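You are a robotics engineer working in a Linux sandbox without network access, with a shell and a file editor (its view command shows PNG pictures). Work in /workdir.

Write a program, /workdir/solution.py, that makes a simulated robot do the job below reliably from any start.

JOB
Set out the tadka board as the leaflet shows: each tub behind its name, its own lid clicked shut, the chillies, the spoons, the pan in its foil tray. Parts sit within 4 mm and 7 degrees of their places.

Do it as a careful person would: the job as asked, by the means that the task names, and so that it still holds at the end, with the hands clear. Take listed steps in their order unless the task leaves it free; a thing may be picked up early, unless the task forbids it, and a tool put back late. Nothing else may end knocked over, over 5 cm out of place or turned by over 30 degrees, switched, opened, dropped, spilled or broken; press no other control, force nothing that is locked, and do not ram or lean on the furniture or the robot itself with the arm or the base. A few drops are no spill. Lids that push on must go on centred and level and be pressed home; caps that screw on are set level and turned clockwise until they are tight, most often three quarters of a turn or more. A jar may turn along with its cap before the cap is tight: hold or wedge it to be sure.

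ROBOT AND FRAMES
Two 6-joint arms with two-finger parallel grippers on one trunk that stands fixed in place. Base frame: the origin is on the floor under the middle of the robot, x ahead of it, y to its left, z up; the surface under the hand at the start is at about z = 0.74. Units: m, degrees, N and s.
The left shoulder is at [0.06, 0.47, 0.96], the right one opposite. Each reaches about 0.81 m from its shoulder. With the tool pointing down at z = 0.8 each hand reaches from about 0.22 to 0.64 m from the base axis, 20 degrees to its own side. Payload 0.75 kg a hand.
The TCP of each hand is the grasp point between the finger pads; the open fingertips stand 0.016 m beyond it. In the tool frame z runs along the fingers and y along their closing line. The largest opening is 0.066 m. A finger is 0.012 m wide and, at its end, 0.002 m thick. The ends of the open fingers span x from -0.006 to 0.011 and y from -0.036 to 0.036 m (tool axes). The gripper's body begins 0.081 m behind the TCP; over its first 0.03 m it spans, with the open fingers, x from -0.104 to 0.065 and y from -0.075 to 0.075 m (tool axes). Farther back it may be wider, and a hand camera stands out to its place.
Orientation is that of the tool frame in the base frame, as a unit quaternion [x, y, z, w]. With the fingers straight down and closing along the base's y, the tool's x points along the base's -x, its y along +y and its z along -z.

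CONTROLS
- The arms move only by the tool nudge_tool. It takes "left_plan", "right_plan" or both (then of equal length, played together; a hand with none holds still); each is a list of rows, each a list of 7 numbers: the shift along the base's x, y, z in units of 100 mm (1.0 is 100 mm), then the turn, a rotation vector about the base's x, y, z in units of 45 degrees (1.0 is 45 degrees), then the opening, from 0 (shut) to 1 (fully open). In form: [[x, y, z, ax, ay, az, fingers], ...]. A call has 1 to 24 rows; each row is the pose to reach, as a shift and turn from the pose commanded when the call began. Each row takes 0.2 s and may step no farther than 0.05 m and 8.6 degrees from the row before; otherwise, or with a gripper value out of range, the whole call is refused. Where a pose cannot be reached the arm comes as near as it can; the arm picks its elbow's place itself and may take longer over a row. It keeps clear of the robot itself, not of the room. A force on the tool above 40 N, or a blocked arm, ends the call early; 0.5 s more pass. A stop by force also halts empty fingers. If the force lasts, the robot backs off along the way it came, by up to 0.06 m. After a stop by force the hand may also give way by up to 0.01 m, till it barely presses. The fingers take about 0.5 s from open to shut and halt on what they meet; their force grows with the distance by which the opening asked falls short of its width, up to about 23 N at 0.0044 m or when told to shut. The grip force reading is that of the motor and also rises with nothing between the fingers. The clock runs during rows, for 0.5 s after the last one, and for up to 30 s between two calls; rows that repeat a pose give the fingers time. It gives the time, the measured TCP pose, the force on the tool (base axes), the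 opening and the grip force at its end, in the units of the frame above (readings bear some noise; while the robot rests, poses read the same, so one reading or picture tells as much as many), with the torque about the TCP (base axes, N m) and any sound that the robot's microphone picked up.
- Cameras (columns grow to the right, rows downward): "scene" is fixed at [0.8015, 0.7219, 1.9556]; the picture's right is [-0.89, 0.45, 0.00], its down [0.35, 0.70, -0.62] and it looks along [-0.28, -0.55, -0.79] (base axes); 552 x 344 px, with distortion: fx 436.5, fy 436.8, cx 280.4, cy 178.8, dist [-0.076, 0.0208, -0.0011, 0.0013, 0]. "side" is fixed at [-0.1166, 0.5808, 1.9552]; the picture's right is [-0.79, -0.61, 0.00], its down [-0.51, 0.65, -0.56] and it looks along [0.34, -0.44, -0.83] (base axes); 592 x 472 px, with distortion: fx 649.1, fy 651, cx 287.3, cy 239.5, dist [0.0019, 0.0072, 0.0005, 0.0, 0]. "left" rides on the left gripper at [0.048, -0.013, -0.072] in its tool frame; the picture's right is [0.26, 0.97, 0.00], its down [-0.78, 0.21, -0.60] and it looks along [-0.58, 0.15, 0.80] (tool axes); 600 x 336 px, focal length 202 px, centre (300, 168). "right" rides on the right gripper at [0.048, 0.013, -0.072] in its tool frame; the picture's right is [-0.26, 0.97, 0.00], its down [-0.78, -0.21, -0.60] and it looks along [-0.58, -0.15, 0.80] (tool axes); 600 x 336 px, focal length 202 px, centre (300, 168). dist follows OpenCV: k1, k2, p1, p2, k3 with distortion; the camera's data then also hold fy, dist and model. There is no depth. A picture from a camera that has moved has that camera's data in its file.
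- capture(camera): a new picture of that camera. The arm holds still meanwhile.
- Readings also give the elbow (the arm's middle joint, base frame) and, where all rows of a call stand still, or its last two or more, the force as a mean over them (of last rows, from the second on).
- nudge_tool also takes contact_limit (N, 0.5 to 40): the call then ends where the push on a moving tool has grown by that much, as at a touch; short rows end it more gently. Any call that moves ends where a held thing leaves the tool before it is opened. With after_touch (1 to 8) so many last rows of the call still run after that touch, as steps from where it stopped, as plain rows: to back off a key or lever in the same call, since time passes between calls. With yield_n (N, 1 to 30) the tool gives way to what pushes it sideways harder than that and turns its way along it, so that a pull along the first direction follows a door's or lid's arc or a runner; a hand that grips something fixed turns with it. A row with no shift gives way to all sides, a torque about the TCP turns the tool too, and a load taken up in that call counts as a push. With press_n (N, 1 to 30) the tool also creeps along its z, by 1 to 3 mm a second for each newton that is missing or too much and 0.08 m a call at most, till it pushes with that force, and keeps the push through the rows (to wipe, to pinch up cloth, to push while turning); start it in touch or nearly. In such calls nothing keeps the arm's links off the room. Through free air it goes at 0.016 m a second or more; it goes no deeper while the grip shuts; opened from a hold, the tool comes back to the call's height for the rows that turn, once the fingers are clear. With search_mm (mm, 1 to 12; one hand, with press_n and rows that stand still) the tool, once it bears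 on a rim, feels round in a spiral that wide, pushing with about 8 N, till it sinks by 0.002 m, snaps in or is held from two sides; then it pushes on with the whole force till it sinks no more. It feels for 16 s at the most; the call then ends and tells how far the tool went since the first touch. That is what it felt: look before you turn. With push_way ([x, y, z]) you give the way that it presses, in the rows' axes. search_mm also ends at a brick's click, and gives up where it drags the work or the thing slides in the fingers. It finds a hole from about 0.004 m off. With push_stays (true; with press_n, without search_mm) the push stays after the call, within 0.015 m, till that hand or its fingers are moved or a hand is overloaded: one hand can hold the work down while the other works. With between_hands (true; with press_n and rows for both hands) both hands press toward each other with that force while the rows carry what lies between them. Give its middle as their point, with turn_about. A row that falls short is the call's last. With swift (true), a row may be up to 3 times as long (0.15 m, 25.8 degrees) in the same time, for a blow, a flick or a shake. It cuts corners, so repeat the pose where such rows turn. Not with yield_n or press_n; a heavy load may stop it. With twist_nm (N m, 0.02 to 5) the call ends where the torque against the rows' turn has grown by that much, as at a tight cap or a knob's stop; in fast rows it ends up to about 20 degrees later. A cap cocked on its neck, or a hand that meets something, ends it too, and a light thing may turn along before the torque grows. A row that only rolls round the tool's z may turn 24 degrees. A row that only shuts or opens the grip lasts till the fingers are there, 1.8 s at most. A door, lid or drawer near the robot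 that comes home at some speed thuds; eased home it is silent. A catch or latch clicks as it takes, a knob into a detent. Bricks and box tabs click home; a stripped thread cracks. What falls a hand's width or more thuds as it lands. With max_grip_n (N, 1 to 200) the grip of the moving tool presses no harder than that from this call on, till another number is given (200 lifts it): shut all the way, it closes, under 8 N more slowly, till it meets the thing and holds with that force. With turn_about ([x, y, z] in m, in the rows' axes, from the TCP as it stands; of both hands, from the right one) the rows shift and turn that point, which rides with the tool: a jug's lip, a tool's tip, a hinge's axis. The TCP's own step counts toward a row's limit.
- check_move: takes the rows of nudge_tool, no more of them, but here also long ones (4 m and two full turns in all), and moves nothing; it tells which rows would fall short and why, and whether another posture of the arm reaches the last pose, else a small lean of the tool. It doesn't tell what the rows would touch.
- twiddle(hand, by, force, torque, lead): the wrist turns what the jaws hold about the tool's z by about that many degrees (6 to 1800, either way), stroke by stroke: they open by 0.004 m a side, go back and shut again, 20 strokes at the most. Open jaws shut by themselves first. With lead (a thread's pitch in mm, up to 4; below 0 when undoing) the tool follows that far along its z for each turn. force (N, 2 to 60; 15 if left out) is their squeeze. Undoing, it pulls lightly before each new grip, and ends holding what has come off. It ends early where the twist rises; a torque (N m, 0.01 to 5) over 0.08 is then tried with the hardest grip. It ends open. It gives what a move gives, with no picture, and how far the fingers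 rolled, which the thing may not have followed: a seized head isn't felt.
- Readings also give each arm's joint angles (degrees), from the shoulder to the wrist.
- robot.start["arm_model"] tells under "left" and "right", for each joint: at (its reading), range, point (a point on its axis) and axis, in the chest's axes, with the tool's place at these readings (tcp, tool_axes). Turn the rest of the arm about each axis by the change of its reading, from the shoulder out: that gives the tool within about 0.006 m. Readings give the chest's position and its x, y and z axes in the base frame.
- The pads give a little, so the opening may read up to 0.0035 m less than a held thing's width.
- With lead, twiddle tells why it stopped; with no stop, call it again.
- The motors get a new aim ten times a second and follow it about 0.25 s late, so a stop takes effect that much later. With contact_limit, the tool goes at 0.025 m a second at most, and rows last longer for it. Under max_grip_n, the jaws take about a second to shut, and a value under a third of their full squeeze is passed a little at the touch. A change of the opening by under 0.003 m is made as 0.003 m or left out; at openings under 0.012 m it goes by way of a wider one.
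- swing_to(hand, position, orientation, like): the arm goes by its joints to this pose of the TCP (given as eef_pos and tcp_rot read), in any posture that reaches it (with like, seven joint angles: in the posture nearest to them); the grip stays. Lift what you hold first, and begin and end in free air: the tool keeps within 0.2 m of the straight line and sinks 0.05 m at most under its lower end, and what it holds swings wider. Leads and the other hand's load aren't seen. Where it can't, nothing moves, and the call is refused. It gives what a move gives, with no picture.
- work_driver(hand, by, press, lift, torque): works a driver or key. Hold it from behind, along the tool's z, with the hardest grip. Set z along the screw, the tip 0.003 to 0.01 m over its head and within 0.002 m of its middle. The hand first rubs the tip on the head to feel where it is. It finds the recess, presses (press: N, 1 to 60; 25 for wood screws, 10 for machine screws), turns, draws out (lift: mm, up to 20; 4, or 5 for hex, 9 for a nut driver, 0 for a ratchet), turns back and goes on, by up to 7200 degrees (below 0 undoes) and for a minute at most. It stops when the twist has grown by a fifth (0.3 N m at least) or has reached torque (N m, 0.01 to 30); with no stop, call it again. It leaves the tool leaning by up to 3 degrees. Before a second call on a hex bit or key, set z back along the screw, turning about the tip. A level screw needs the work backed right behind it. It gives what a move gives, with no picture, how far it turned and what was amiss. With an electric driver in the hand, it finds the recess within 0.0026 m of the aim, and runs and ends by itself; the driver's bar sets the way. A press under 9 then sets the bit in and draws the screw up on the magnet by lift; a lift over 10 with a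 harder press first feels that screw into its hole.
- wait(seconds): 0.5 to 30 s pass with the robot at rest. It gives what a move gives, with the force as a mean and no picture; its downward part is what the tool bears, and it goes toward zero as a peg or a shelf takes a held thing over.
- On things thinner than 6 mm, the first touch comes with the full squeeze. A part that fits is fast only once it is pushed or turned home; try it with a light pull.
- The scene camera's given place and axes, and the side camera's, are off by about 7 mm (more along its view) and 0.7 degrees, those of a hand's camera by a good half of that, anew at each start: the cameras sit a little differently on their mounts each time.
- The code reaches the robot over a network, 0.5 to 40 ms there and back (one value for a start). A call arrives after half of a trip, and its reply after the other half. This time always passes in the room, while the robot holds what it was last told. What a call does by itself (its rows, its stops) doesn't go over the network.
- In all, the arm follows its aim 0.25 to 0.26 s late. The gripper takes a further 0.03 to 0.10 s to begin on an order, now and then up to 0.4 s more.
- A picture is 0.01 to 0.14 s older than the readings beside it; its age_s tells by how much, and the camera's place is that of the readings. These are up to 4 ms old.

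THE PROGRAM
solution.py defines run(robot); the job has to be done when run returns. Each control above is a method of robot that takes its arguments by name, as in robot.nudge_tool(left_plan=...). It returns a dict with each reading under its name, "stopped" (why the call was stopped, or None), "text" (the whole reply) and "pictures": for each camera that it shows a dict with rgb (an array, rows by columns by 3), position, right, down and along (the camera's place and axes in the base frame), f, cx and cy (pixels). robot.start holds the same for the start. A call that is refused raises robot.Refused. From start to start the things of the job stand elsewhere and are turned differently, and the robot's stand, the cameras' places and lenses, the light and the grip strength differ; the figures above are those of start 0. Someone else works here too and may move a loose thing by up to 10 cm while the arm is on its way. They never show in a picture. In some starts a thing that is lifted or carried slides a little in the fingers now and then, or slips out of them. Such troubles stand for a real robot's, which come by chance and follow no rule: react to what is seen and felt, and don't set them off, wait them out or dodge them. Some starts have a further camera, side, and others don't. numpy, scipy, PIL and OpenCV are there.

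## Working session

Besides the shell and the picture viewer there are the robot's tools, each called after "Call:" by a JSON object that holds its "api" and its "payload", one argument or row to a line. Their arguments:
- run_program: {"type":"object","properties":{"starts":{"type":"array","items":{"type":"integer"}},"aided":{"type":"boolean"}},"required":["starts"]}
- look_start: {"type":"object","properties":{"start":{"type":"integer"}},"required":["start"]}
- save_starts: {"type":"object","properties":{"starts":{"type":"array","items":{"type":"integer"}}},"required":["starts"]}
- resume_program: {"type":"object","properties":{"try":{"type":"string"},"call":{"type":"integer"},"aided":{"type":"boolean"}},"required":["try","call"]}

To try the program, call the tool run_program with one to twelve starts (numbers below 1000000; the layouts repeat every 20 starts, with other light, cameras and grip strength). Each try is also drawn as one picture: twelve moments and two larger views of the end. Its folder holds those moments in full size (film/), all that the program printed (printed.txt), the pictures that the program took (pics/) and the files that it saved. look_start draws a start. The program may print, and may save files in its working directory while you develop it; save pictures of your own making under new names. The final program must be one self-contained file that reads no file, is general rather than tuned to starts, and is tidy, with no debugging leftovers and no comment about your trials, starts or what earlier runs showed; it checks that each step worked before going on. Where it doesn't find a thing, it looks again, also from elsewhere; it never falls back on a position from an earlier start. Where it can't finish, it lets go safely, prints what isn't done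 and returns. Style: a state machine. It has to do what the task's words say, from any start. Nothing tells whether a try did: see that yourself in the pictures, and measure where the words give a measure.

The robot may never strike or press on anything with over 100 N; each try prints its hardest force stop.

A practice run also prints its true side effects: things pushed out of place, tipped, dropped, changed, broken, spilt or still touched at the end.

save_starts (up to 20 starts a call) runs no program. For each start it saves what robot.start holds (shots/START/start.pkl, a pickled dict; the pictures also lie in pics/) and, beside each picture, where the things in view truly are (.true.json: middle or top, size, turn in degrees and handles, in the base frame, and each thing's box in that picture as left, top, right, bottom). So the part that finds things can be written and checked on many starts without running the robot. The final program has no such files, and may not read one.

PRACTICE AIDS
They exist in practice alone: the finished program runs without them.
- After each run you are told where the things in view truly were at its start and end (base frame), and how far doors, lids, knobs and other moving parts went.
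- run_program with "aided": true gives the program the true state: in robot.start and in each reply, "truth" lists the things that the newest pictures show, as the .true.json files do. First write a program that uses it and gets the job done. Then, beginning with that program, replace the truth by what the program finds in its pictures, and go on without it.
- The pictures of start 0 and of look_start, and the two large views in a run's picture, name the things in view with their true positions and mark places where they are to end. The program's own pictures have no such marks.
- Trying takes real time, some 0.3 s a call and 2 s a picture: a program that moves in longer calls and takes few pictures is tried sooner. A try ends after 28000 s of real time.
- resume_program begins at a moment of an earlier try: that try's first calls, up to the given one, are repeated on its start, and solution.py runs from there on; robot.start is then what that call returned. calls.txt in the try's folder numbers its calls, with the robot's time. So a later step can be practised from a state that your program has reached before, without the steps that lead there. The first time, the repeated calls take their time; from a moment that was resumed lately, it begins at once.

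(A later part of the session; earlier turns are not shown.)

View /workdir/view/a.png

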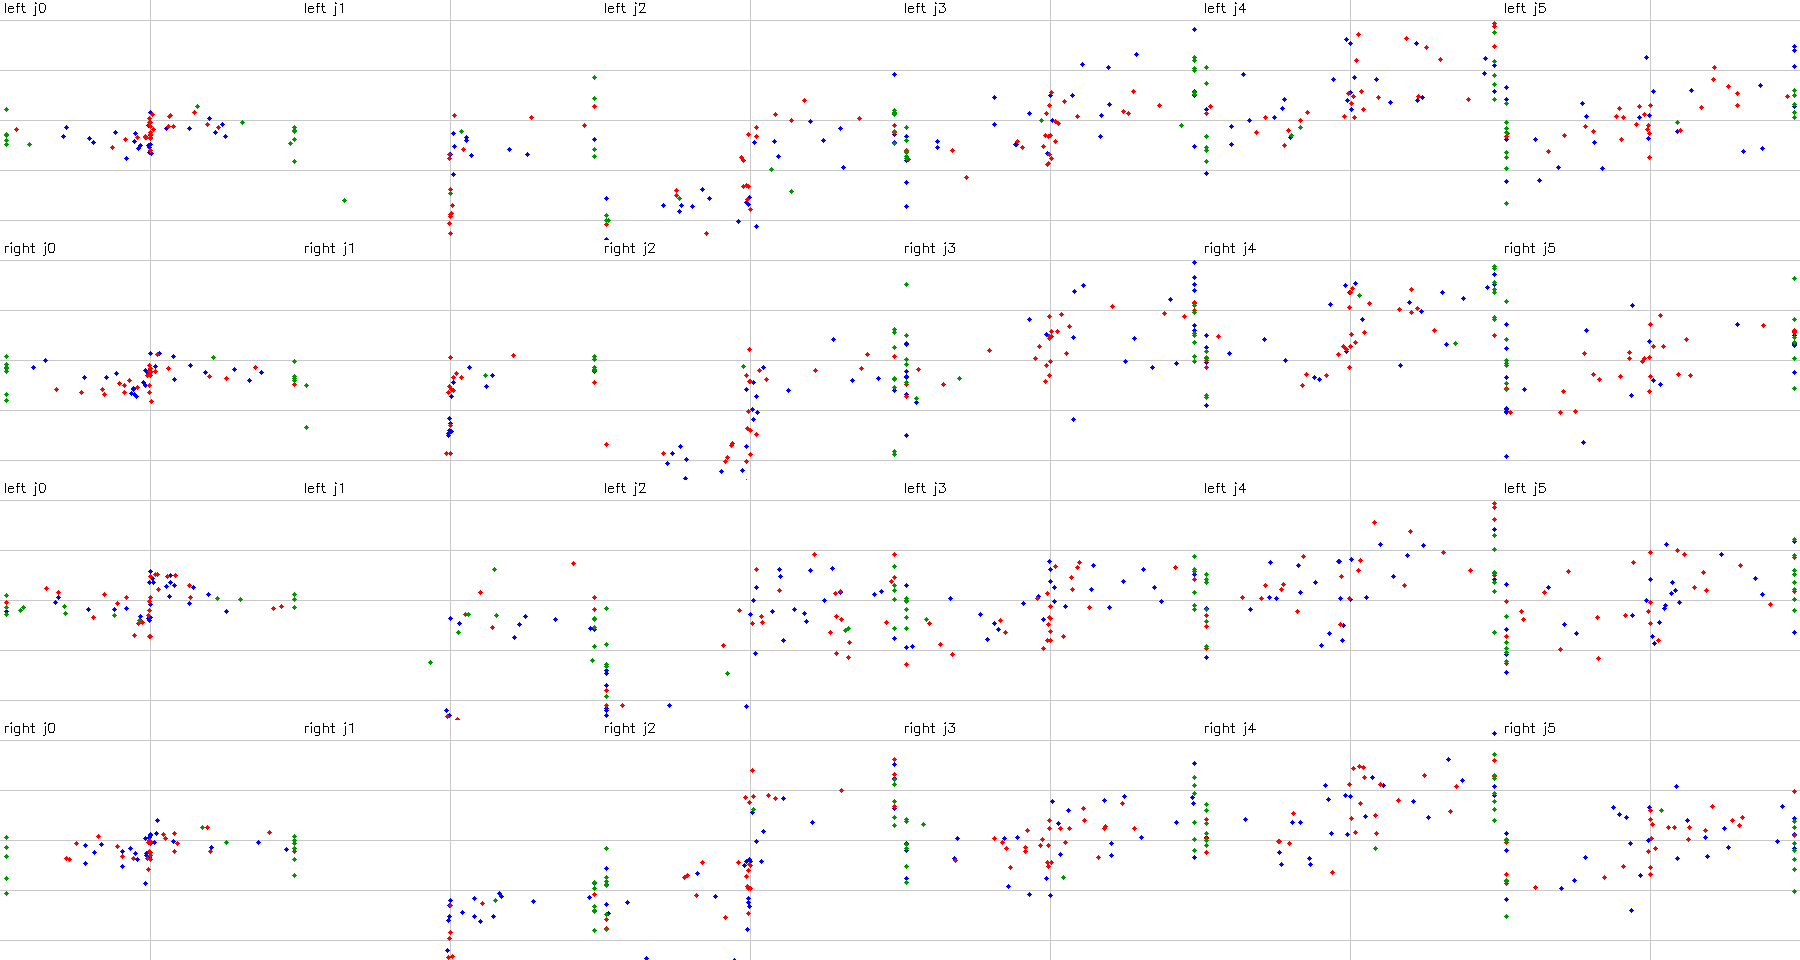

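```bash
cd /workdir && mkdir -p exp && cat > exp/stair.py <<'EOF'
def read_pose(h,r): return pose(r[h+'_eef_pos'],Rotation.from_quat(r[h+'_tcp_rot']).as_matrix())
class A:
    def __init__(s,robot):
        s.r=robot; s.c={h:shifted(read_pose(h,robot.start),[0,0,.007]) for h in SIDES}
    def go(s,T,g=1.0,hold=0,n=None):
        tw={h:twist_between(s.c[h],T[h]) for h in T}
        n=n or int(max(1,*[max(np.ceil(norm(t[3:])/.03),np.ceil(norm(t[:3])/DEG/8.3)) for t in tw.values()]))
        plans={h+'_plan':[[float(x) for x in [*(t[3:]*10*min(k,n)/n),*(t[:3]/DEG/45*min(k,n)/n),g]] for k in range(1,n+1+hold)] for h,t in tw.items()}
        r=s.r.nudge_tool(**plans); s.c.update(T); return r
def run(robot):
    robot=Rec(robot); a=A(robot); out=[]
    print(robot.start['text'])
    for (x,y,z,az,l) in [(.45,.15,.95,30,25)]:
        T={h:pose([x,y*s,z],tool_rotation(-az*s*DEG,l*DEG)) for h,s in SIDES.items()}
        q={h:joints_for(h,T[h]) for h in T}
        a.go(T,hold=3)
        for step,cnt,hold in((.15,14,0),(-.15,20,0),(.5,8,0),(-.5,8,0),(.3,10,3),(-.3,10,3),(2,2,0),(0,2,0),(-2,2,0),(0,2,0)):
            for k in range(cnt):
                for h in q: q[h]=q[h]+step*DEG*np.array([.5,1,-1,1,1,1])
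                r=a.go({h:forward(h,q[h])[0] for h in q},hold=hold)
                out.append(({h:q[h].copy() for h in q},r))
    pickle.dump([(q,{k:v for k,v in r.items() if k!='pictures'}) for q,r in out],open('stair.pkl','wb'))
    print(r['text'])
EOF
python dev/build.py exp/stair.py
```

```text
(no output)
```

Call:
{"api": "run_program", "payload": {
  "starts": [20]
}}

```text
start 20: the program ran to its end; ended at 71 s after 79 calls; force stops 0; side effects: none; picture: runs/007_start20/film.png
truly, at the start (base frame, m): tadka board middle [0.444, -0.033, 0.771], turned -92.0 degrees; ghee tub middle [0.54, -0.243, 0.773], turned -62.0 degrees; hing tub middle [0.477, -0.245, 0.773], turned -90.0 degrees; cumin tub middle [0.56, -0.391, 0.773], turned 8.0 degrees; mustard tub middle [0.477, -0.325, 0.773], turned -90.0 degrees; garlic tub middle [0.477, -0.405, 0.773], turned -90.0 degrees; turmeric tub middle [0.557, -0.325, 0.773], turned -90.0 degrees; large ghee spoon middle [0.573, 0.24, 0.818], turned -85.0 degrees; medium cumin spoon middle [0.561, 0.343, 0.811], turned -85.0 degrees; small hing spoon middle [0.563, 0.291, 0.806], turned -85.0 degrees; foil drip tray middle [0.455, 0.338, 0.762], turned -85.0 degrees; black tadka pan middle [0.333, 0.282, 0.77], turned -77.0 degrees; whole chilli middle [0.401, 0.198, 0.755], turned -94.0 degrees; whole chilli middle [0.453, 0.202, 0.755], turned -85.0 degrees; whole chilli middle [0.505, 0.207, 0.755], turned -76.0 degrees; yellow lid middle [0.317, -0.325, 0.755], turned 90.0 degrees
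truly, at the end (base frame, m): tadka board middle [0.444, -0.033, 0.771], turned -92.0 degrees; ghee tub middle [0.54, -0.243, 0.773], turned -62.0 degrees; hing tub middle [0.477, -0.245, 0.773], turned -90.0 degrees; cumin tub middle [0.56, -0.391, 0.773], turned 8.0 degrees; mustard tub middle [0.477, -0.325, 0.773], turned -90.0 degrees; garlic tub middle [0.477, -0.405, 0.773], turned -90.0 degrees; turmeric tub middle [0.557, -0.325, 0.773], turned -90.0 degrees; large ghee spoon middle [0.573, 0.24, 0.818], turned -85.0 degrees; medium cumin spoon middle [0.561, 0.343, 0.811], turned -85.0 degrees; small hing spoon middle [0.563, 0.291, 0.806], turned -85.0 degrees; foil drip tray middle [0.455, 0.338, 0.762], turned -85.0 degrees; black tadka pan middle [0.333, 0.282, 0.77], turned -77.0 degrees; whole chilli middle [0.401, 0.198, 0.755], turned -94.0 degrees; whole chilli middle [0.453, 0.202, 0.755], turned -85.0 degrees; whole chilli middle [0.505, 0.207, 0.755], turned -76.0 degrees; yellow lid middle [0.317, -0.325, 0.755], turned 90.0 degrees
time: 0.0
left_eef_pos: [0.348, 0.0511, 0.9674]
left_tcp_rot: [0.002, 1.0, 0.008, -0.004]
left_contact_force: [0.3, -0.2, -0.8]
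left_ft_torque: [0.02, 0.01, -0.01]
left_gripper_width: 0.066
left_grip_force: 0.1
left_joint angles: [55.5, 32.7, 0.0, 59.8, -0.1, 88.5, 55.3]
left_elbow: [0.1801, 0.295, 1.1798]
right_eef_pos: [0.2992, -0.1886, 1.0796]
right_tcp_rot: [-0.002, 1.0, -0.006, -0.004]
right_contact_force: [-1.1, 0.1, -1.3]
right_ft_torque: [-0.02, -0.06, 0.0]
right_gripper_width: 0.066
right_grip_force: 0.2
right_joint angles: [49.7, 2.6, 0.0, 83.1, 0.0, 95.1, 49.4]
right_elbow: [0.1071, -0.414, 1.257]
chest position: [0.0001, -0.0001, 0.96]
chest axes: [[1.0, 0.0, 0.0], [0.0, 1.0, 0.0], [0.0, 0.0, 1.0]]
time: 71.3
left_eef_pos: [0.4442, 0.147, 0.9408]
left_tcp_rot: [0.248, 0.945, -0.07, 0.199]
left_contact_force: [4.0, -2.9, 0.0]
left_mean force: [3.54, -3.12, -0.64]
left_ft_torque: [0.07, 0.04, -0.01]
left_gripper_width: 0.066
left_grip_force: 0.0
left_joint angles: [41.3, 16.2, 0.0, 95.1, -4.3, 44.7, 14.3]
left_elbow: [0.166, 0.3769, 1.2322]
right_eef_pos: [0.4506, -0.1557, 0.9365]
right_tcp_rot: [-0.261, 0.942, 0.052, 0.207]
right_contact_force: [3.2, 2.8, -1.1]
right_mean force: [3.87, 3.26, -0.4]
right_ft_torque: [-0.07, 0.14, -0.02]
right_gripper_width: 0.066
right_grip_force: 0.1
right_joint angles: [40.6, 16.4, 0.0, 95.7, -6.6, 43.9, 13.3]
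right_elbow: [0.1681, -0.378, 1.2308]
left joints allow a turn about the tool's z of: [190.0, -160.0]
right joints allow a turn about the tool's z of: [160.0, -180.0]
chest position: [0.0001, -0.0001, 0.96]
chest axes: [[1.0, 0.0, 0.0], [0.0, 1.0, 0.0], [0.0, 0.0, 1.0]]
```

```bash
cd /workdir && cat >> dev/util.py <<'EOF'
def readq(h,r):
    a=np.radians(r[h+'_joint angles'])[[0,1,3,4,5,6]]
    return a*[-1,1,1,-1,1,-1] if h=='left' else a
def plot(series,w=300,h=200,title='',ylim=None,marks=True):
    im=np.full((h,w,3),255,np.uint8); cols=[(0,0,255),(255,0,0),(0,160,0),(200,120,0),(150,0,200),(0,0,0)]
    series=[np.c_[np.arange(len(s)),s] if np.ndim(s)==1 else np.array(s) for s in series]; a=np.vstack(series); lo,hi=a.min(0),a.max(0)+1e-9
    if ylim: lo[1],hi[1]=ylim
    for s,c in zip(series,cols):
        p=np.rint(((s-lo)/(hi-lo)*[1,-1]+[0,1])*[w-10,h-24]+[5,18]).astype(np.int32)
        if marks!='only': cv2.polylines(im,[p],False,c)
        if marks:
            for u in p: cv2.circle(im,tuple(u.tolist()),1,c,-1)
    cv2.putText(im,f'{title} [{lo[1]:.2f},{hi[1]:.2f}]',(3,12),0,.4,(0,0,0)); cv2.rectangle(im,(0,0),(w-1,h-1),(180,180,180)); return im
EOF
cd dev && cat > st.py <<'EOF'
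from util import *
D=pickle.load(open('/workdir/runs/007_start20/stair.pkl','rb'))
ims=[]
for j in range(6):
  for h in SIDES:
    qc=np.degrees([d[0][h] for d in D]); qm=np.degrees([readq(h,d[1]) for d in D]); qp=np.degrees([joints_for(h,read_pose(h,d[1])) for d in D])
    ims.append(plot([qc[:,j]-qm[:,j],qc[:,j]-qp[:,j]],380,170,f'{h} j{j} lag'))
    ims.append(plot([qc[:,j],qm[:,j]],380,170,f'{h} j{j} cmd, meas'))
sheet('a',ims,4)
EOF
python st.py
```

```text
(no output)
```

View /workdir/view/a.png

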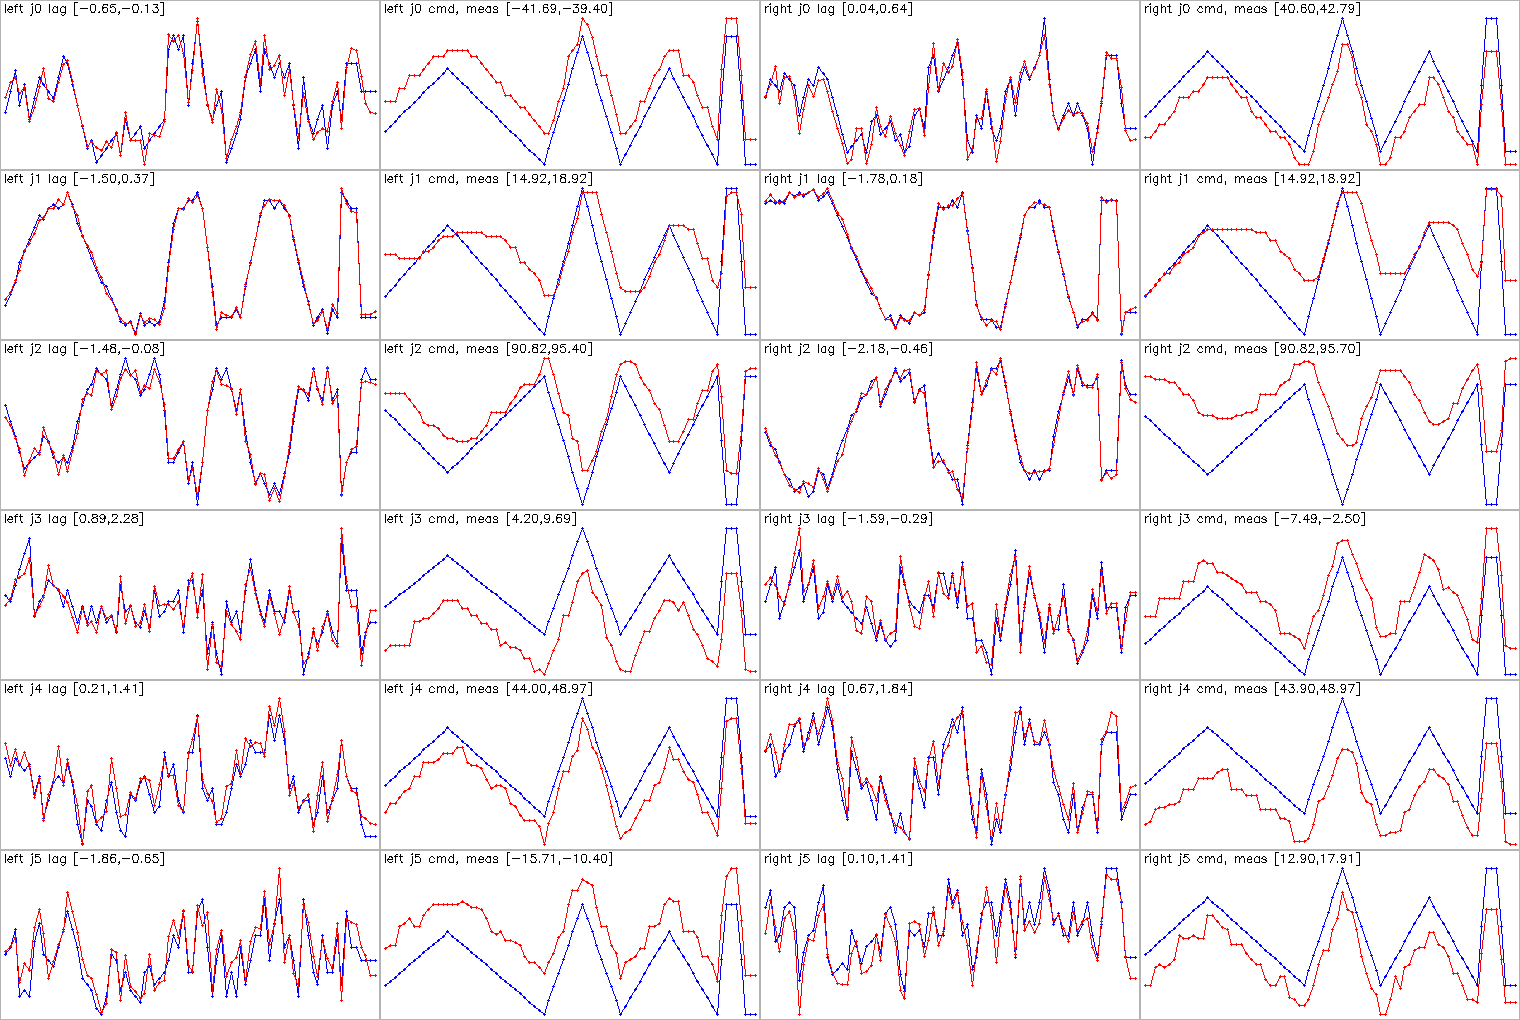

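```bash
cd /workdir/dev && cat > st2.py <<'EOF'
from util import *
from scipy.optimize import least_squares
D=pickle.load(open('/workdir/runs/007_start20/stair.pkl','rb'))
ims=[]
for h in SIDES:
    qc=np.array([d[0][h] for d in D]); T=[read_pose(h,d[1]) for d in D]; qm=np.array([(readq(h,d[1])+joints_for(h,t))/2 for d,t in zip(D,T)])
    def sim(x):
        q=qm[0].copy(); out=[]
        for c in qc:
            q=np.clip(q,c-(x[:6]+abs(x[6:]))*DEG,c-(x[:6]-abs(x[6:]))*DEG); out.append(q)
        return np.array(out)
    x=least_squares(lambda x:(sim(x)-qm).ravel()/DEG,np.r_[np.zeros(6),np.ones(6)*.3]).x
    e=(qm-sim(x))/DEG; print(h,'bias',x[:6],'play',x[6:],'res',e.std(0)); print(np.corrcoef(e.T))
    E=np.array([twist_between(forward(h,q)[0],t) for q,t in zip(sim(x),T)])/np.r_[[DEG]*3,[MM]*3]
    print('cart sd',E.std(0),'autocorr',[round(np.corrcoef(E[1:,k],E[:-1,k])[0,1],2) for k in range(6)])
    ims+= [plot([E[:,k]],500,150,f'{h} {k}') for k in range(6)]
sheet('a',ims,3)
EOF
python st2.py
```

```text
left bias [-0.41 -0.54 -0.71  1.51  0.71 -1.36] play [0.1  0.72 0.38 0.16 0.15 0.11] res [0.08 0.09 0.14 0.19 0.2  0.21]
[[ 1.   -0.   -0.14 -0.62 -0.04  0.66]
 [-0.    1.   -0.61  0.1   0.36 -0.04]
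 [-0.14 -0.61  1.    0.1  -0.81 -0.13]
 [-0.62  0.1   0.1   1.    0.02 -0.71]
 [-0.04  0.36 -0.81  0.02  1.    0.05]
 [ 0.66 -0.04 -0.13 -0.71  0.05  1.  ]]
cart sd [0.15 0.13 0.13 0.5  0.45 0.59] autocorr [np.float64(0.27), np.float64(0.04), np.float64(0.17), np.float64(0.4), np.float64(0.25), np.float64(0.56)]
right bias [ 0.29 -0.76 -1.29 -0.98  1.27  0.87] play [0.11 0.81 0.58 0.13 0.28 0.11] res [0.07 0.09 0.13 0.21 0.17 0.24]
[[ 1.   -0.31  0.16 -0.65 -0.04  0.68]
 [-0.31  1.   -0.73  0.35  0.38 -0.47]
 [ 0.16 -0.73  1.   -0.33 -0.64  0.3 ]
 [-0.65  0.35 -0.33  1.    0.12 -0.69]
 [-0.04  0.38 -0.64  0.12  1.    0.03]
 [ 0.68 -0.47  0.3  -0.69  0.03  1.  ]]
cart sd [0.14 0.15 0.15 0.48 0.53 0.56] autocorr [np.float64(0.34), np.float64(0.32), np.float64(0.26), np.float64(0.4), np.float64(0.4), np.float64(0.42)]
```

```bash
cd /workdir
cat > src/30_arm.py <<'EOF'


# ----------------------------------------------------------------------------------------------
# The arms: where they truly are, and how to bring their soft joints to a pose.
# ----------------------------------------------------------------------------------------------
FULL_OPENING = 0.066


def kalman(covariance, jacobian, miss, noise):
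    """The correction of a filter's state for one measurement, and the covariance after it."""
    gain = np.linalg.solve(jacobian @ covariance @ jacobian.T + noise, jacobian @ covariance).T
    keep = np.eye(len(covariance)) - gain @ jacobian
    return gain @ miss, keep @ covariance @ keep.T + gain @ noise @ gain.T


def lever(offset):
    """Carries a twist over to a point that lies this offset away."""
    matrix = np.eye(6)
    matrix[3:, :3] = np.cross(np.eye(3), offset).T
    return matrix


def read_tool(hand, reply):
    return pose(reply[hand + "_eef_pos"], Rotation.from_quat(reply[hand + "_tcp_rot"]).as_matrix())


def read_camera(picture):
    axes = np.array([picture["right"], picture["down"], picture["along"]]).T
    return pose(picture["position"], Rotation.from_matrix(axes).as_matrix())


class Calibration:
    """Learns the errors of joint readings, arm bases and camera mounts, and where the board lies."""
    FIRST = {"left": 0, "right": 18}
    BOARD = slice(36, 39)

    def __init__(self, start):
        self.mounts = {hand: inverse(read_tool(hand, start)) @ read_camera(start["pictures"][hand])
                       for hand in SIDES}
        self.state = np.zeros(39)
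        joints = np.array([0.9, 0.7, 0.7, 2.8, 1.0, 1.5]) * DEG
        base = np.r_[[0.3 * DEG] * 3, [1.5 * MM] * 3]
        mount = np.r_[[0.4 * DEG] * 3, 4 * MM, 4 * MM, 7 * MM]
        self.covariance = np.diag(np.r_[joints, base, mount, joints, base, mount, 1, 1, 1] ** 2)

    def errors(self, hand):
        """The joint offsets, the base's twist and the mount's twist."""
        return self.state[self.FIRST[hand]:][:18].reshape(3, 6)

    @property
    def board(self):
        x, y, yaw = self.state[self.BOARD]
        return pose([x, y, BOARD_TOP], rot_z(yaw))

    def set_board(self, place):
        self.state[self.BOARD] = place[0, 3], place[1, 3], yaw_of(place)
        self.covariance[self.BOARD, :] = self.covariance[:, self.BOARD] = 0
        self.covariance[self.BOARD, self.BOARD] = np.diag([0.03, 0.03, 10 * DEG]) ** 2

    def base(self, hand):
        return twisted(np.eye(4), self.errors(hand)[1], shoulder(hand))

    def tool(self, hand, q):
        return self.base(hand) @ forward(hand, q + self.errors(hand)[0])[0]

    def joints(self, hand, tool):
        return joints_for(hand, inverse(self.base(hand)) @ tool) - self.errors(hand)[0]

    def mount(self, hand):
        return twisted(self.mounts[hand], self.errors(hand)[2], self.mounts[hand][:3, 3])

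    def camera(self, hand, q):
        return self.tool(hand, q) @ self.mount(hand)

    def camera_jacobian(self, hand, q, mount_only=False):
        tool, joints = forward(hand, q + self.errors(hand)[0])
        eye = self.camera(hand, q)[:3, 3]
        jacobian = np.zeros((6, len(self.state)))
        block = jacobian[:, self.FIRST[hand]:][:, :18]
        block[:, 12:] = np.kron(np.eye(2), tool[:3, :3])
        if not mount_only:
            block[:, :6] = lever(eye - tool[:3, 3]) @ joints
            block[:, 6:12] = lever(eye - shoulder(hand))
            jacobian[:, self.BOARD] = -lever(eye - self.board[:3, 3])[:, [3, 4, 2]]
        return jacobian

    def doubt(self, hand, q, mount_only=False):
        """The covariance of the camera's twist against the board, or against the fingers."""
        jacobian = self.camera_jacobian(hand, q, mount_only)
        return jacobian @ self.covariance @ jacobian.T

    def learn(self, hand, q, expected, fit, mount_only=False):
        """Takes in that a thing which truly lies at `expected` was seen at the fit's place."""
        camera = self.camera(hand, q)
        miss = twist_between(camera, expected @ inverse(fit.place) @ camera)
        shift = lever(camera[:3, 3] - fit.centre)
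        noise = 2 * shift @ fit.covariance @ shift.T + spread(0.08 * DEG, 0.3 * MM)
        jacobian = self.camera_jacobian(hand, q, mount_only)
        surprise = miss @ np.linalg.solve(jacobian @ self.covariance @ jacobian.T + noise, miss)
        step, self.covariance = kalman(self.covariance, jacobian, miss, noise * max(1.0, surprise / 12))
        self.state += step
        return surprise


class Servo:
    """Tracks the pose that an arm is told to hold, and how far each joint sags and trails behind it."""
    SAG = np.array([0.0, -1.0, -0.5, 0.0, 0.25, 0.0]) * DEG
    PLAY = np.array([0.1, 0.76, 0.47, 0.15, 0.2, 0.11]) * DEG
    STILL = 0.1 * DEG

    def __init__(self, hand, q):
        self.hand = hand
        self.sag, self.play = self.SAG.copy(), self.PLAY.copy()
        self.aim = forward(hand, q + self.sag)[0]
        self.covariance = np.diag(np.r_[[0.7 * DEG] * 3, [4 * MM] * 3, 0.5 * self.PLAY, 0.2 * self.PLAY] ** 2)

    def aim_for(self, q, change):
        """What to ask for so that the joints, moving by `change`, come to rest at q."""
        return forward(self.hand, q + self.sag + self.play * np.clip(change / self.STILL, -1, 1))[0]

    def loosen(self, sag=0.0, aim=0.0):
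        self.covariance += np.diag(np.r_[np.zeros(3), [aim] * 3, sag * self.PLAY, np.zeros(6)] ** 2)

    def learn(self, q, change, travel):
        """Takes in where the joints came to rest in free air after a last move by `change`."""
        self.loosen(sag=0.05 + 0.7 * math.sqrt(travel))
        lag = joints_for(self.hand, self.aim) - q - self.sag
        moved = np.abs(change) > 1.5 * self.STILL
        way = np.where(moved, np.sign(change), np.sign(lag))
        taut = moved | (np.abs(lag) > self.play)
        if not taut.any():
            return
        per_twist = np.linalg.pinv(forward(self.hand, q)[1], 0.01)
        noise = per_twist @ spread(0.14 * DEG, 0.5 * MM) @ per_twist.T + np.eye(6) * (0.03 * DEG) ** 2
        jacobian = np.c_[-per_twist[:, :3] @ self.aim[:3, :3], -per_twist[:, 3:], np.eye(6), np.diag(way)]
        step, self.covariance = kalman(self.covariance, jacobian[taut], (lag - way * self.play)[taut],
                                       noise[np.ix_(taut, taut)])
        self.aim = pose(self.aim[:3, 3] + step[3:6], self.aim[:3, :3] @ from_rotvec(step[:3]))
        self.sag = self.sag + step[6:12]
        self.play = np.clip(self.play + step[12:], 0.4 * self.PLAY, 2 * self.PLAY)


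def heading_of(hand, tool):
    """The tool's heading, counted so that the wrist needn't pass its stop between two headings."""
    x, y, _ = tool[:3, 3] - shoulder(hand)
    outward = math.atan2(y, x)
    return outward + wrap(yaw_of(tool[:3, :3] @ rot_y(math.pi)) - outward)


def between(hand, first, second, share):
    """A pose on the straight way between two, with heading and lean changing evenly."""
    headings = [heading_of(hand, tool) for tool in (first, second)]
    leans = [pose(tool[:3, 3], rot_z(-heading) @ tool[:3, :3]) for tool, heading in zip((first, second), headings)]
    middle = blend(*leans, share)
    return pose(middle[:3, 3], rot_z(headings[0] + share * (headings[1] - headings[0])) @ middle[:3, :3])


def steps_along(hand, corners, stride):
    """Poses along the corners, at most a stride apart, that set out and arrive gently."""
    lengths = []
    for first, second in zip(corners, corners[1:]):
        turn = abs(heading_of(hand, second) - heading_of(hand, first))
        turn += abs(tilt_of(second) - tilt_of(first))
        twist = twist_between(first, second)
        lengths.append(max(norm(twist[3:]) / stride, max(turn, norm(twist[:3])) / min(6 * DEG, 5 * stride)))
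    steps = []
    for first, second, length in zip(corners, corners[1:], lengths):
        count = math.ceil(length + 1) if length > 1 else 1
        pace = np.minimum(1.0, 0.5 * np.minimum(np.arange(count) + 1, count - np.arange(count)))
        steps += [between(hand, first, second, share) for share in np.cumsum(pace) / pace.sum()]
    return steps


class Arm:
    """One arm, moved in true coordinates."""

    def __init__(self, robot, hand, calibration):
        self.robot, self.hand, self.calibration = robot, hand, calibration
        self.read(robot.start)
        self.servo = Servo(hand, self.q)
        self.opening = self.width

    def read(self, reply):
        side = -SIDES[self.hand]
        angles = np.radians(reply[self.hand + "_joint angles"])[[0, 1, 3, 4, 5, 6]] * [side, 1, 1, side, 1, side]
        tool, jacobian = forward(self.hand, angles)
        weights = np.r_[[0.7] * 3, [12.0] * 3]
        jacobian, miss = jacobian * weights[:, None], twist_between(tool, read_tool(self.hand, reply)) * weights
        self.q = angles + np.linalg.solve(jacobian.T @ jacobian + np.eye(6), jacobian.T @ miss)
        self.width = reply[self.hand + "_gripper_width"]
        self.force = np.array(reply.get(self.hand + "_mean force", reply[self.hand + "_contact_force"]))
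        self.reply = reply

    @property
    def tool(self):
        return self.calibration.tool(self.hand, self.q)

    def aims_along(self, tools):
        joints = np.array([self.q] + [self.calibration.joints(self.hand, tool) for tool in tools])
        changes = np.diff(joints, axis=0)
        for k in range(1, len(changes)):
            changes[k] += 0.7 * np.clip(changes[k - 1], -self.servo.STILL, self.servo.STILL)
        return [self.servo.aim_for(q, change) for q, change in zip(joints[1:], changes)], changes[-1]

    def rows(self, aims):
        share = min(1.0, self.opening / FULL_OPENING)
        twists = [twist_between(self.servo.aim, aim) for aim in aims]
        return [np.r_[twist[3:] / 0.1, twist[:3] / (45 * DEG), share].tolist() for twist in twists]

    def send(self, aims, **options):
        """Plays the aims in as many calls as they need; tells why they were stopped, if they were."""
        spaced = [self.servo.aim]
        for aim in aims:
            last, twist = spaced[-1], twist_between(spaced[-1], aim)
            count = 1 + int(max(norm(twist[:3]) / (8.4 * DEG), norm(twist[3:]) / 0.048))
            spaced += [blend(last, aim, (k + 1) / count) for k in range(count)]
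        del spaced[0]
        while spaced:
            count = min(24, len(spaced))
            while norm(to_rotvec(spaced[count - 1][:3, :3] @ self.servo.aim[:3, :3].T)) > 140 * DEG:
                count -= 1
            batch, spaced = spaced[:count], spaced[count:]
            self.read(self.robot.nudge_tool(**{self.hand + "_plan": self.rows(batch)}, **options))
            self.servo.aim = batch[-1]
            if self.reply["stopped"]:
                self.servo.aim = forward(self.hand, self.q + self.servo.sag)[0]
                self.servo.loosen(aim=6 * MM)
                return self.reply["stopped"]
        return None

    def move(self, *corners, stride=0.03, free=True, **options):
        """Goes along straight lines through the corners. Unless `free`, the tool may touch things."""
        before, tools = self.q, steps_along(self.hand, [self.tool, *corners], stride)
        aims, change = self.aims_along(tools)
        stopped = self.send(aims, **options)
        if free and not stopped:
            if len(tools) <= 2:
                change = self.q - before
            self.servo.learn(self.q, change, np.abs(self.q - before).max())
        return stopped

    def settle(self, target, sideways=0.7 * MM, height=1.2 * MM, tries=4):
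        """Corrects the tool till it rests at the target, and tells whether it does."""
        for left in range(tries, -1, -1):
            miss = twist_between(self.tool, target)
            if norm(miss[3:5]) < sideways and abs(miss[5]) < height and norm(miss[:3]) < 1 * DEG:
                return True
            if left:
                self.move(target)
        return False

    def set_opening(self, opening, rows=1, **options):
        self.opening = opening
        return self.send([self.servo.aim] * rows, **options)

    def picture(self):
        picture = self.robot.capture(camera=self.hand)["pictures"][self.hand]
        return View(picture, self.calibration.camera(self.hand, self.q))
EOF
cat > exp/cal1.py <<'EOF'
def darkmask(v):
    b=cv2.GaussianBlur(v.rgb,(0,0),1); m=((b.max(2)<70)&(b[...,0]<1.35*b[...,2]+3)).astype(np.uint8); m=cv2.dilate(cv2.morphologyEx(m,cv2.MORPH_OPEN,np.ones((5,5))),np.ones((7,7))); v.free[m>0]=0
def run(robot):
    np.set_printoptions(precision=2,suppress=True,linewidth=170)
    robot=Rec(robot); cal=Calibration(robot.start); arms={h:Arm(robot,h,cal) for h in SIDES}; rng=np.random.default_rng(1); rec=[]
    b=robot.start['truth'][0]; cal.set_board(pose([*b['centre'][:2],BOARD_TOP],rot_z(b['yaw']*DEG))); bx,by=b['centre'][:2]
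    def T(x,y,z,az,l): return pose([x,y,z],tool_rotation(az*DEG,l*DEG))
    def see(a):
        v=a.picture(); darkmask(v); rec.append(('board',a.hand,a.q.copy(),a.width))
        fit=fit_outline(v,board_shape,cal.board,spread(3*DEG,8*MM),centre=v.eye,search=30,tries=3)
        if fit.share>.5: s=cal.learn(a.hand,a.q,cal.board,fit)
        print(a.hand,fit.seen,round(fit.share,2),'surprise',round(s,1))
    try:
        for h,o,sg in(('right','left',1),('left','right',-1)):
            a=arms[h]; arms[o].move(T(0.30,0.38*sg,1.05,-20*sg,0))
            for k in range(10):
                while True:
                    t=T(bx+rng.uniform(-.12,.05),by+rng.uniform(-.14,.02)*sg,rng.uniform(.86,.94),rng.uniform(-30,90)*sg,rng.uniform(0,35)); q=joints_for(h,t)
                    if np.degrees(q[1])<62 and np.degrees(q[2])>35: break
                a.move(t); e=[twist_between(t,a.tool)[3:]/MM]
                if k%2:
                    for i in range(3): a.move(t); e.append(twist_between(t,a.tool)[3:]/MM)
                    for i in range(3): t=shifted(t,[0,0,-.006]); a.move(t); e.append(twist_between(t,a.tool)[3:]/MM)
                print('err',*[np.round(x,1) for x in e]); see(a)
            print('sag',a.servo.sag/DEG,'play',a.servo.play/DEG)
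            a.move(shifted(a.tool,[0,0,.08]))
            a.move(T(0.42,-0.56*sg,1.0,-10*sg,0),T(0.42,-0.56*sg,.86,-10*sg,0))
            for w in (66,50,34,18,0):
                a.set_opening(w*MM,rows=2); a.picture(); rec.append(('fingers',h,a.q.copy(),a.width))
            a.opening=.066; a.move(shifted(a.tool,[0,0,.14]))
        l,r=arms['left'],arms['right']
        for az in (-135,-90,-45,0,45):
            l.move(T(.42,.08,.93,az,0))
            r.move(T(.36,-.06,.99,60,40)); r.picture(); rec.append(('other','right',r.q.copy(),r.width,l.q.copy(),l.width))
        # is a mat loose?
        r.opening=0; r.move(T(.33,-.2,.95,20,10)); l.move(T(0.30,0.38,1.05,-20,0))
        print(cal.errors('left')/np.array([[DEG]*6,[DEG]*3+[MM]*3,[DEG]*3+[MM]*3])); print(cal.errors('right')/np.array([[DEG]*6,[DEG]*3+[MM]*3,[DEG]*3+[MM]*3])); print(cal.state[36:]/[MM,MM,DEG])
    finally:
        pickle.dump((rec,cal.state,cal.covariance,cal.mounts),open('rec.pkl','wb')); robot.dump()
EOF
python dev/build.py exp/cal1.py
```

```text
(no output)
```

Call:
{"api": "run_program", "payload": {
  "starts": [20],
  "aided": true
}}

```text
start 20: the program ran to its end; ended at 163 s after 147 calls; force stops 0; side effects: none; picture: runs/008_start20/film.png
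truly, at the start (base frame, m): tadka board middle [0.444, -0.033, 0.771], turned -92.0 degrees; ghee tub middle [0.54, -0.243, 0.773], turned -62.0 degrees; hing tub middle [0.477, -0.245, 0.773], turned -90.0 degrees; cumin tub middle [0.56, -0.391, 0.773], turned 8.0 degrees; mustard tub middle [0.477, -0.325, 0.773], turned -90.0 degrees; garlic tub middle [0.477, -0.405, 0.773], turned -90.0 degrees; turmeric tub middle [0.557, -0.325, 0.773], turned -90.0 degrees; large ghee spoon middle [0.573, 0.24, 0.818], turned -85.0 degrees; medium cumin spoon middle [0.561, 0.343, 0.811], turned -85.0 degrees; small hing spoon middle [0.563, 0.291, 0.806], turned -85.0 degrees; foil drip tray middle [0.455, 0.338, 0.762], turned -85.0 degrees; black tadka pan middle [0.333, 0.282, 0.77], turned -77.0 degrees; whole chilli middle [0.401, 0.198, 0.755], turned -94.0 degrees; whole chilli middle [0.453, 0.202, 0.755], turned -85.0 degrees; whole chilli middle [0.505, 0.207, 0.755], turned -76.0 degrees; yellow lid middle [0.317, -0.325, 0.755], turned 90.0 degrees
truly, at the end (base frame, m): tadka board middle [0.444, -0.033, 0.771], turned -92.0 degrees; ghee tub middle [0.54, -0.243, 0.773], turned -62.0 degrees; hing tub middle [0.477, -0.245, 0.773], turned -90.0 degrees; cumin tub middle [0.56, -0.391, 0.773], turned 8.0 degrees; mustard tub middle [0.477, -0.325, 0.773], turned -90.0 degrees; garlic tub middle [0.477, -0.405, 0.773], turned -90.0 degrees; turmeric tub middle [0.557, -0.325, 0.773], turned -90.0 degrees; large ghee spoon middle [0.573, 0.24, 0.818], turned -85.0 degrees; medium cumin spoon middle [0.561, 0.343, 0.811], turned -85.0 degrees; small hing spoon middle [0.563, 0.291, 0.806], turned -85.0 degrees; foil drip tray middle [0.455, 0.338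, 0.762], turned -85.0 degrees; black tadka pan middle [0.333, 0.282, 0.77], turned -77.0 degrees; whole chilli middle [0.401, 0.198, 0.755], turned -94.0 degrees; whole chilli middle [0.453, 0.202, 0.755], turned -85.0 degrees; whole chilli middle [0.505, 0.207, 0.755], turned -76.0 degrees; yellow lid middle [0.317, -0.325, 0.755], turned 90.0 degrees
err [-0.5 -0.1 -4.7]
right 391 0.88 surprise 2.4
err [ 1.4  0.4 -0.4] [-1.1 -0.5 -2.3] [ 0.1 -0.9 -0.3] [-0.2  0.6  0.8] [0.3 0.7 2.5] [0.3 0.1 1. ] [ 0.4  0.1 -0.6]
right 655 0.89 surprise 0.8
err [ 0.9 -1.1 -0.5]
right 599 0.9 surprise 0.6
err [-0.4  0.8  2.1] [-1.   1.1 -1.4] [-0.7  0.5  0.2] [-0.  -0.2  0.6] [0.2 0.8 0.4] [-0.8  0.3  0.3] [-0.2 -0.3 -0.6]
right 393 0.78 surprise 2.7
err [ 0.2 -0.2 -0.3]
right 578 0.87 surprise 0.3
err [ 0.1 -0.1 -0.6] [ 0.3 -0.1  0.2] [-0.7 -1.1 -2.2] [ 0.5 -0.1  0.3] [1.1 0.4 0.8] [0.2 0.3 0. ] [-0.1 -0.1 -0.3]
right 421 0.83 surprise 2.5
err [-0.8  0.5  2.2]
right 736 0.82 surprise 1.3
err [-0.2  0.  -1.9] [-0.2  0.2 -1. ] [-0.8 -0.1 -1.9] [-0.8 -0.1 -1.8] [-0.1  0.5  1.5] [-0.4  0.2  0.4] [-0.2  0.2 -0.3]
right 340 0.87 surprise 0.1
err [-0.6 -0.8 -1.4]
right 488 0.9 surprise 1.5
err [0.7 0.7 2. ] [-0.4 -0.2 -0.9] [ 0.2 -0.5  0.3] [ 0.3 -0.2  0.6] [ 0.8 -0.6 -0.1] [ 0.6 -1.3 -0.1] [ 0.4 -0.5 -0.6]
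right 491 0.85 surprise 0.7
sag [-0.03 -1.24 -0.43 -0.04  0.14 -0.06] play [0.11 0.8  0.46 0.13 0.19 0.1 ]
err [ 1.   0.1 -6.7]
left 621 0.89 surprise 2.9
err [ 0.  -0.8  0.2] [ 0.  -0.5  0. ] [-0.1 -0.4  0.1] [-0.6  0.7 -1. ] [-0.1 -0.1  1. ] [ 0.4  0.1 -0.4] [ 0.5  0.3 -0.7]
left 705 0.78 surprise 1.7
err [0.1 0.4 0.8]
left 757 0.86 surprise 0.6
err [ 1.1  0.6 -0.9] [ 0.3  0.3 -0.4] [ 0.2  0.3 -0.3] [ 0.3  0.3 -0.1] [-0.4  0.6 -1.1] [ 0.1 -0.3  0.7] [ 0.1  0.1 -0. ]
left 710 0.86 surprise 3.8
err [-0.7  0.7 -2.6]
left 717 0.85 surprise 2.1
err [-0.5 -1.  -0.4] [-0.3  0.3 -1. ] [ 0.   0.5 -0.9] [ 0.2  1.  -2.1] [0.7 0.8 1.2] [-0.1  0.5  0.1] [ 0.2 -0.5  0.2]
left 357 0.92 surprise 0.5
err [-0.7 -0.5  0.8]
left 747 0.78 surprise 2.1
err [ 0.7  0.3 -1.3] [ 0.2  0.7 -1.4] [ 0.   0.6 -1.3] [ 0.2  0.4 -1.2] [-0.1  0.1 -0.5] [-0.3  0.4  0.9] [0.4 0.1 2.1]
left 288 0.86 surprise 4.0
err [-0.3 -1.1  2.8]
left 592 0.89 surprise 1.4
err [-1.4  0.7 -2.1] [ 0.1 -0.9  0. ] [ 0.1 -1.   0.2] [0.9 0.3 0.1] [ 0.4 -0.7  0.5] [-0.1 -0.2 -0.2] [-0.3 -0.  -0.6]
left 617 0.93 surprise 1.6
sag [-0.01 -1.28 -0.31  0.06  0.02 -0.15] play [0.11 0.77 0.41 0.17 0.19 0.1 ]
[[ 0.47 -0.5   0.18 -2.4  -0.34  0.33]
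 [-0.28  0.42  0.05 -0.01  1.93  0.46]
 [-0.25 -0.24  0.01 -1.98  2.19 -2.94]]
[[-0.64 -0.3   0.15  2.05  0.4   1.51]
 [-0.03  0.03 -0.07  0.01 -1.92 -0.05]
 [-0.05 -0.29  0.12 -0.14 -1.39 -8.87]]
[443.15 -34.47 -92.26]
```

```bash
cd /workdir
ls runs/008_start20/pics | grep png | tr '\n' ' '; cd runs/008_start20/pics; F=($(ls *.png | grep -v ^000)); python /workdir/tools/sheet.py a 1 3 ${F[10]} ${F[12]} ${F[14]} ${F[25]} ${F[27]} ${F[29]} ${F[30]} ${F[31]} ${F[32]} ${F[33]} ${F[34]}
```

```text
000_left.png 000_right.png 000_scene.png 000_side.png 004_right.png 013_right.png 015_right.png 024_right.png 027_right.png 036_right.png 039_right.png 048_right.png 050_right.png 059_right.png 065_right.png 067_right.png 069_right.png 071_right.png 074_right.png 079_left.png 088_left.png 090_left.png 099_left.png 102_left.png 111_left.png 113_left.png 122_left.png 125_left.png 134_left.png 140_left.png 142_left.png 144_left.png 146_left.png 148_left.png 155_right.png 158_right.png 161_right.png 165_right.png 168_right.png 
```

View /workdir/view/a.png

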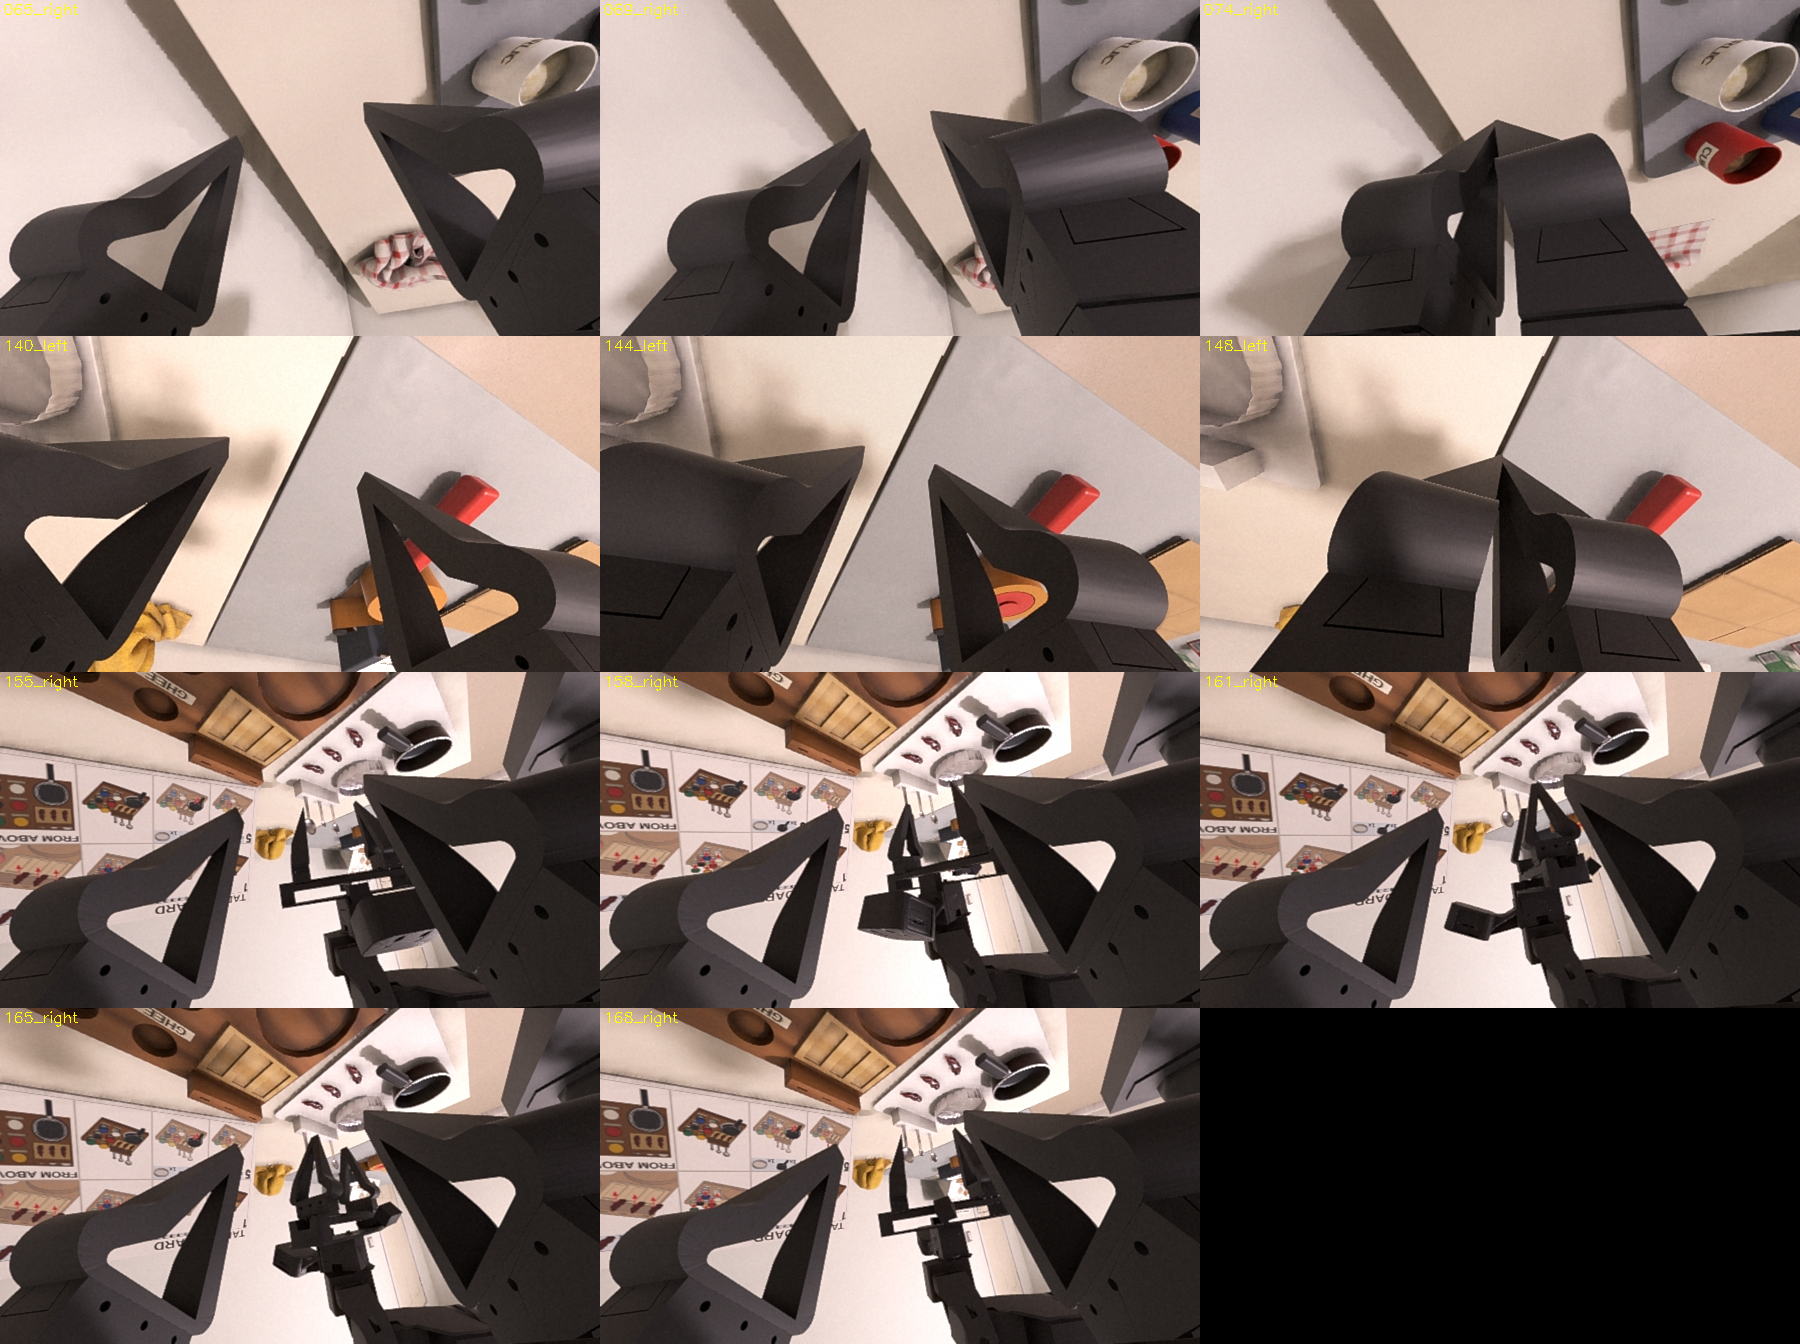

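```bash
cd /workdir/dev && cat > grip1.py <<'EOF'
from util import *
run='008_start20'
rec,state,cov,mounts=pickle.load(open(f'/workdir/runs/{run}/rec.pkl','rb'))
cal=Calibration.__new__(Calibration); cal.state,cal.covariance,cal.mounts=state,cov,mounts
caps=list(captures(run))
def planeview(v,T,axis,off,a0,a1,z0,z1,k=4,gamma=.6):
    a=np.arange(a0*k,a1*k)/k*MM; z=np.arange(z0*k,z1*k)/k*MM; A,Z=np.meshgrid(a,z); P=np.zeros(A.shape+(3,)); P[...,axis]=A; P[...,1-axis]=off; P[...,2]=Z
    im=(255*(np.clip(v.sample(v.rgb,v.project(apply(T,P)),cv2.INTER_CUBIC),0,255)/255)**gamma).astype(np.uint8); o=im.copy()
    for t in range(-200,200,10):
        cv2.line(o,(int((t-a0)*k),0),(int((t-a0)*k),9999),(255,0,0) if t%50==0 else (0,255,0)); cv2.line(o,(0,int((t-z0)*k)),(9999,int((t-z0)*k)),(255,0,0) if t%50==0 else (0,255,0))
    im=cv2.addWeighted(im,.7,o,.3,0)
    for t in range(-200,200,50): cv2.putText(im,str(t),(int((t-a0)*k),12),0,.4,(0,0,255)); cv2.putText(im,str(t),(2,int((t-z0)*k)),0,.4,(0,0,255))
    return im
if __name__=='__main__':
  ims=[]
  for r,c in zip(rec,caps):
    if r[0]=='other':
        v=View(c[2],cal.camera('right',r[2])); T=cal.tool('left',r[4]); e=apply(inverse(T),v.eye); print(e/MM)
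        axis=1 if abs(e[0])>abs(e[1]) else 0
        ims.append(planeview(v,T,axis,0,-110,90,-170,30,k=3)); text(ims[-1],f'axis {axis} eye {e/MM}',590)
  sheet('a',ims,3)
EOF
python grip1.py
```

```text
[-229.66   68.03  -88.89]
[-210.52 -114.4   -94.72]
[ -67.05 -232.46  -92.22]
[ 115.77 -211.65  -83.35]
[230.47 -67.32 -90.04]
```

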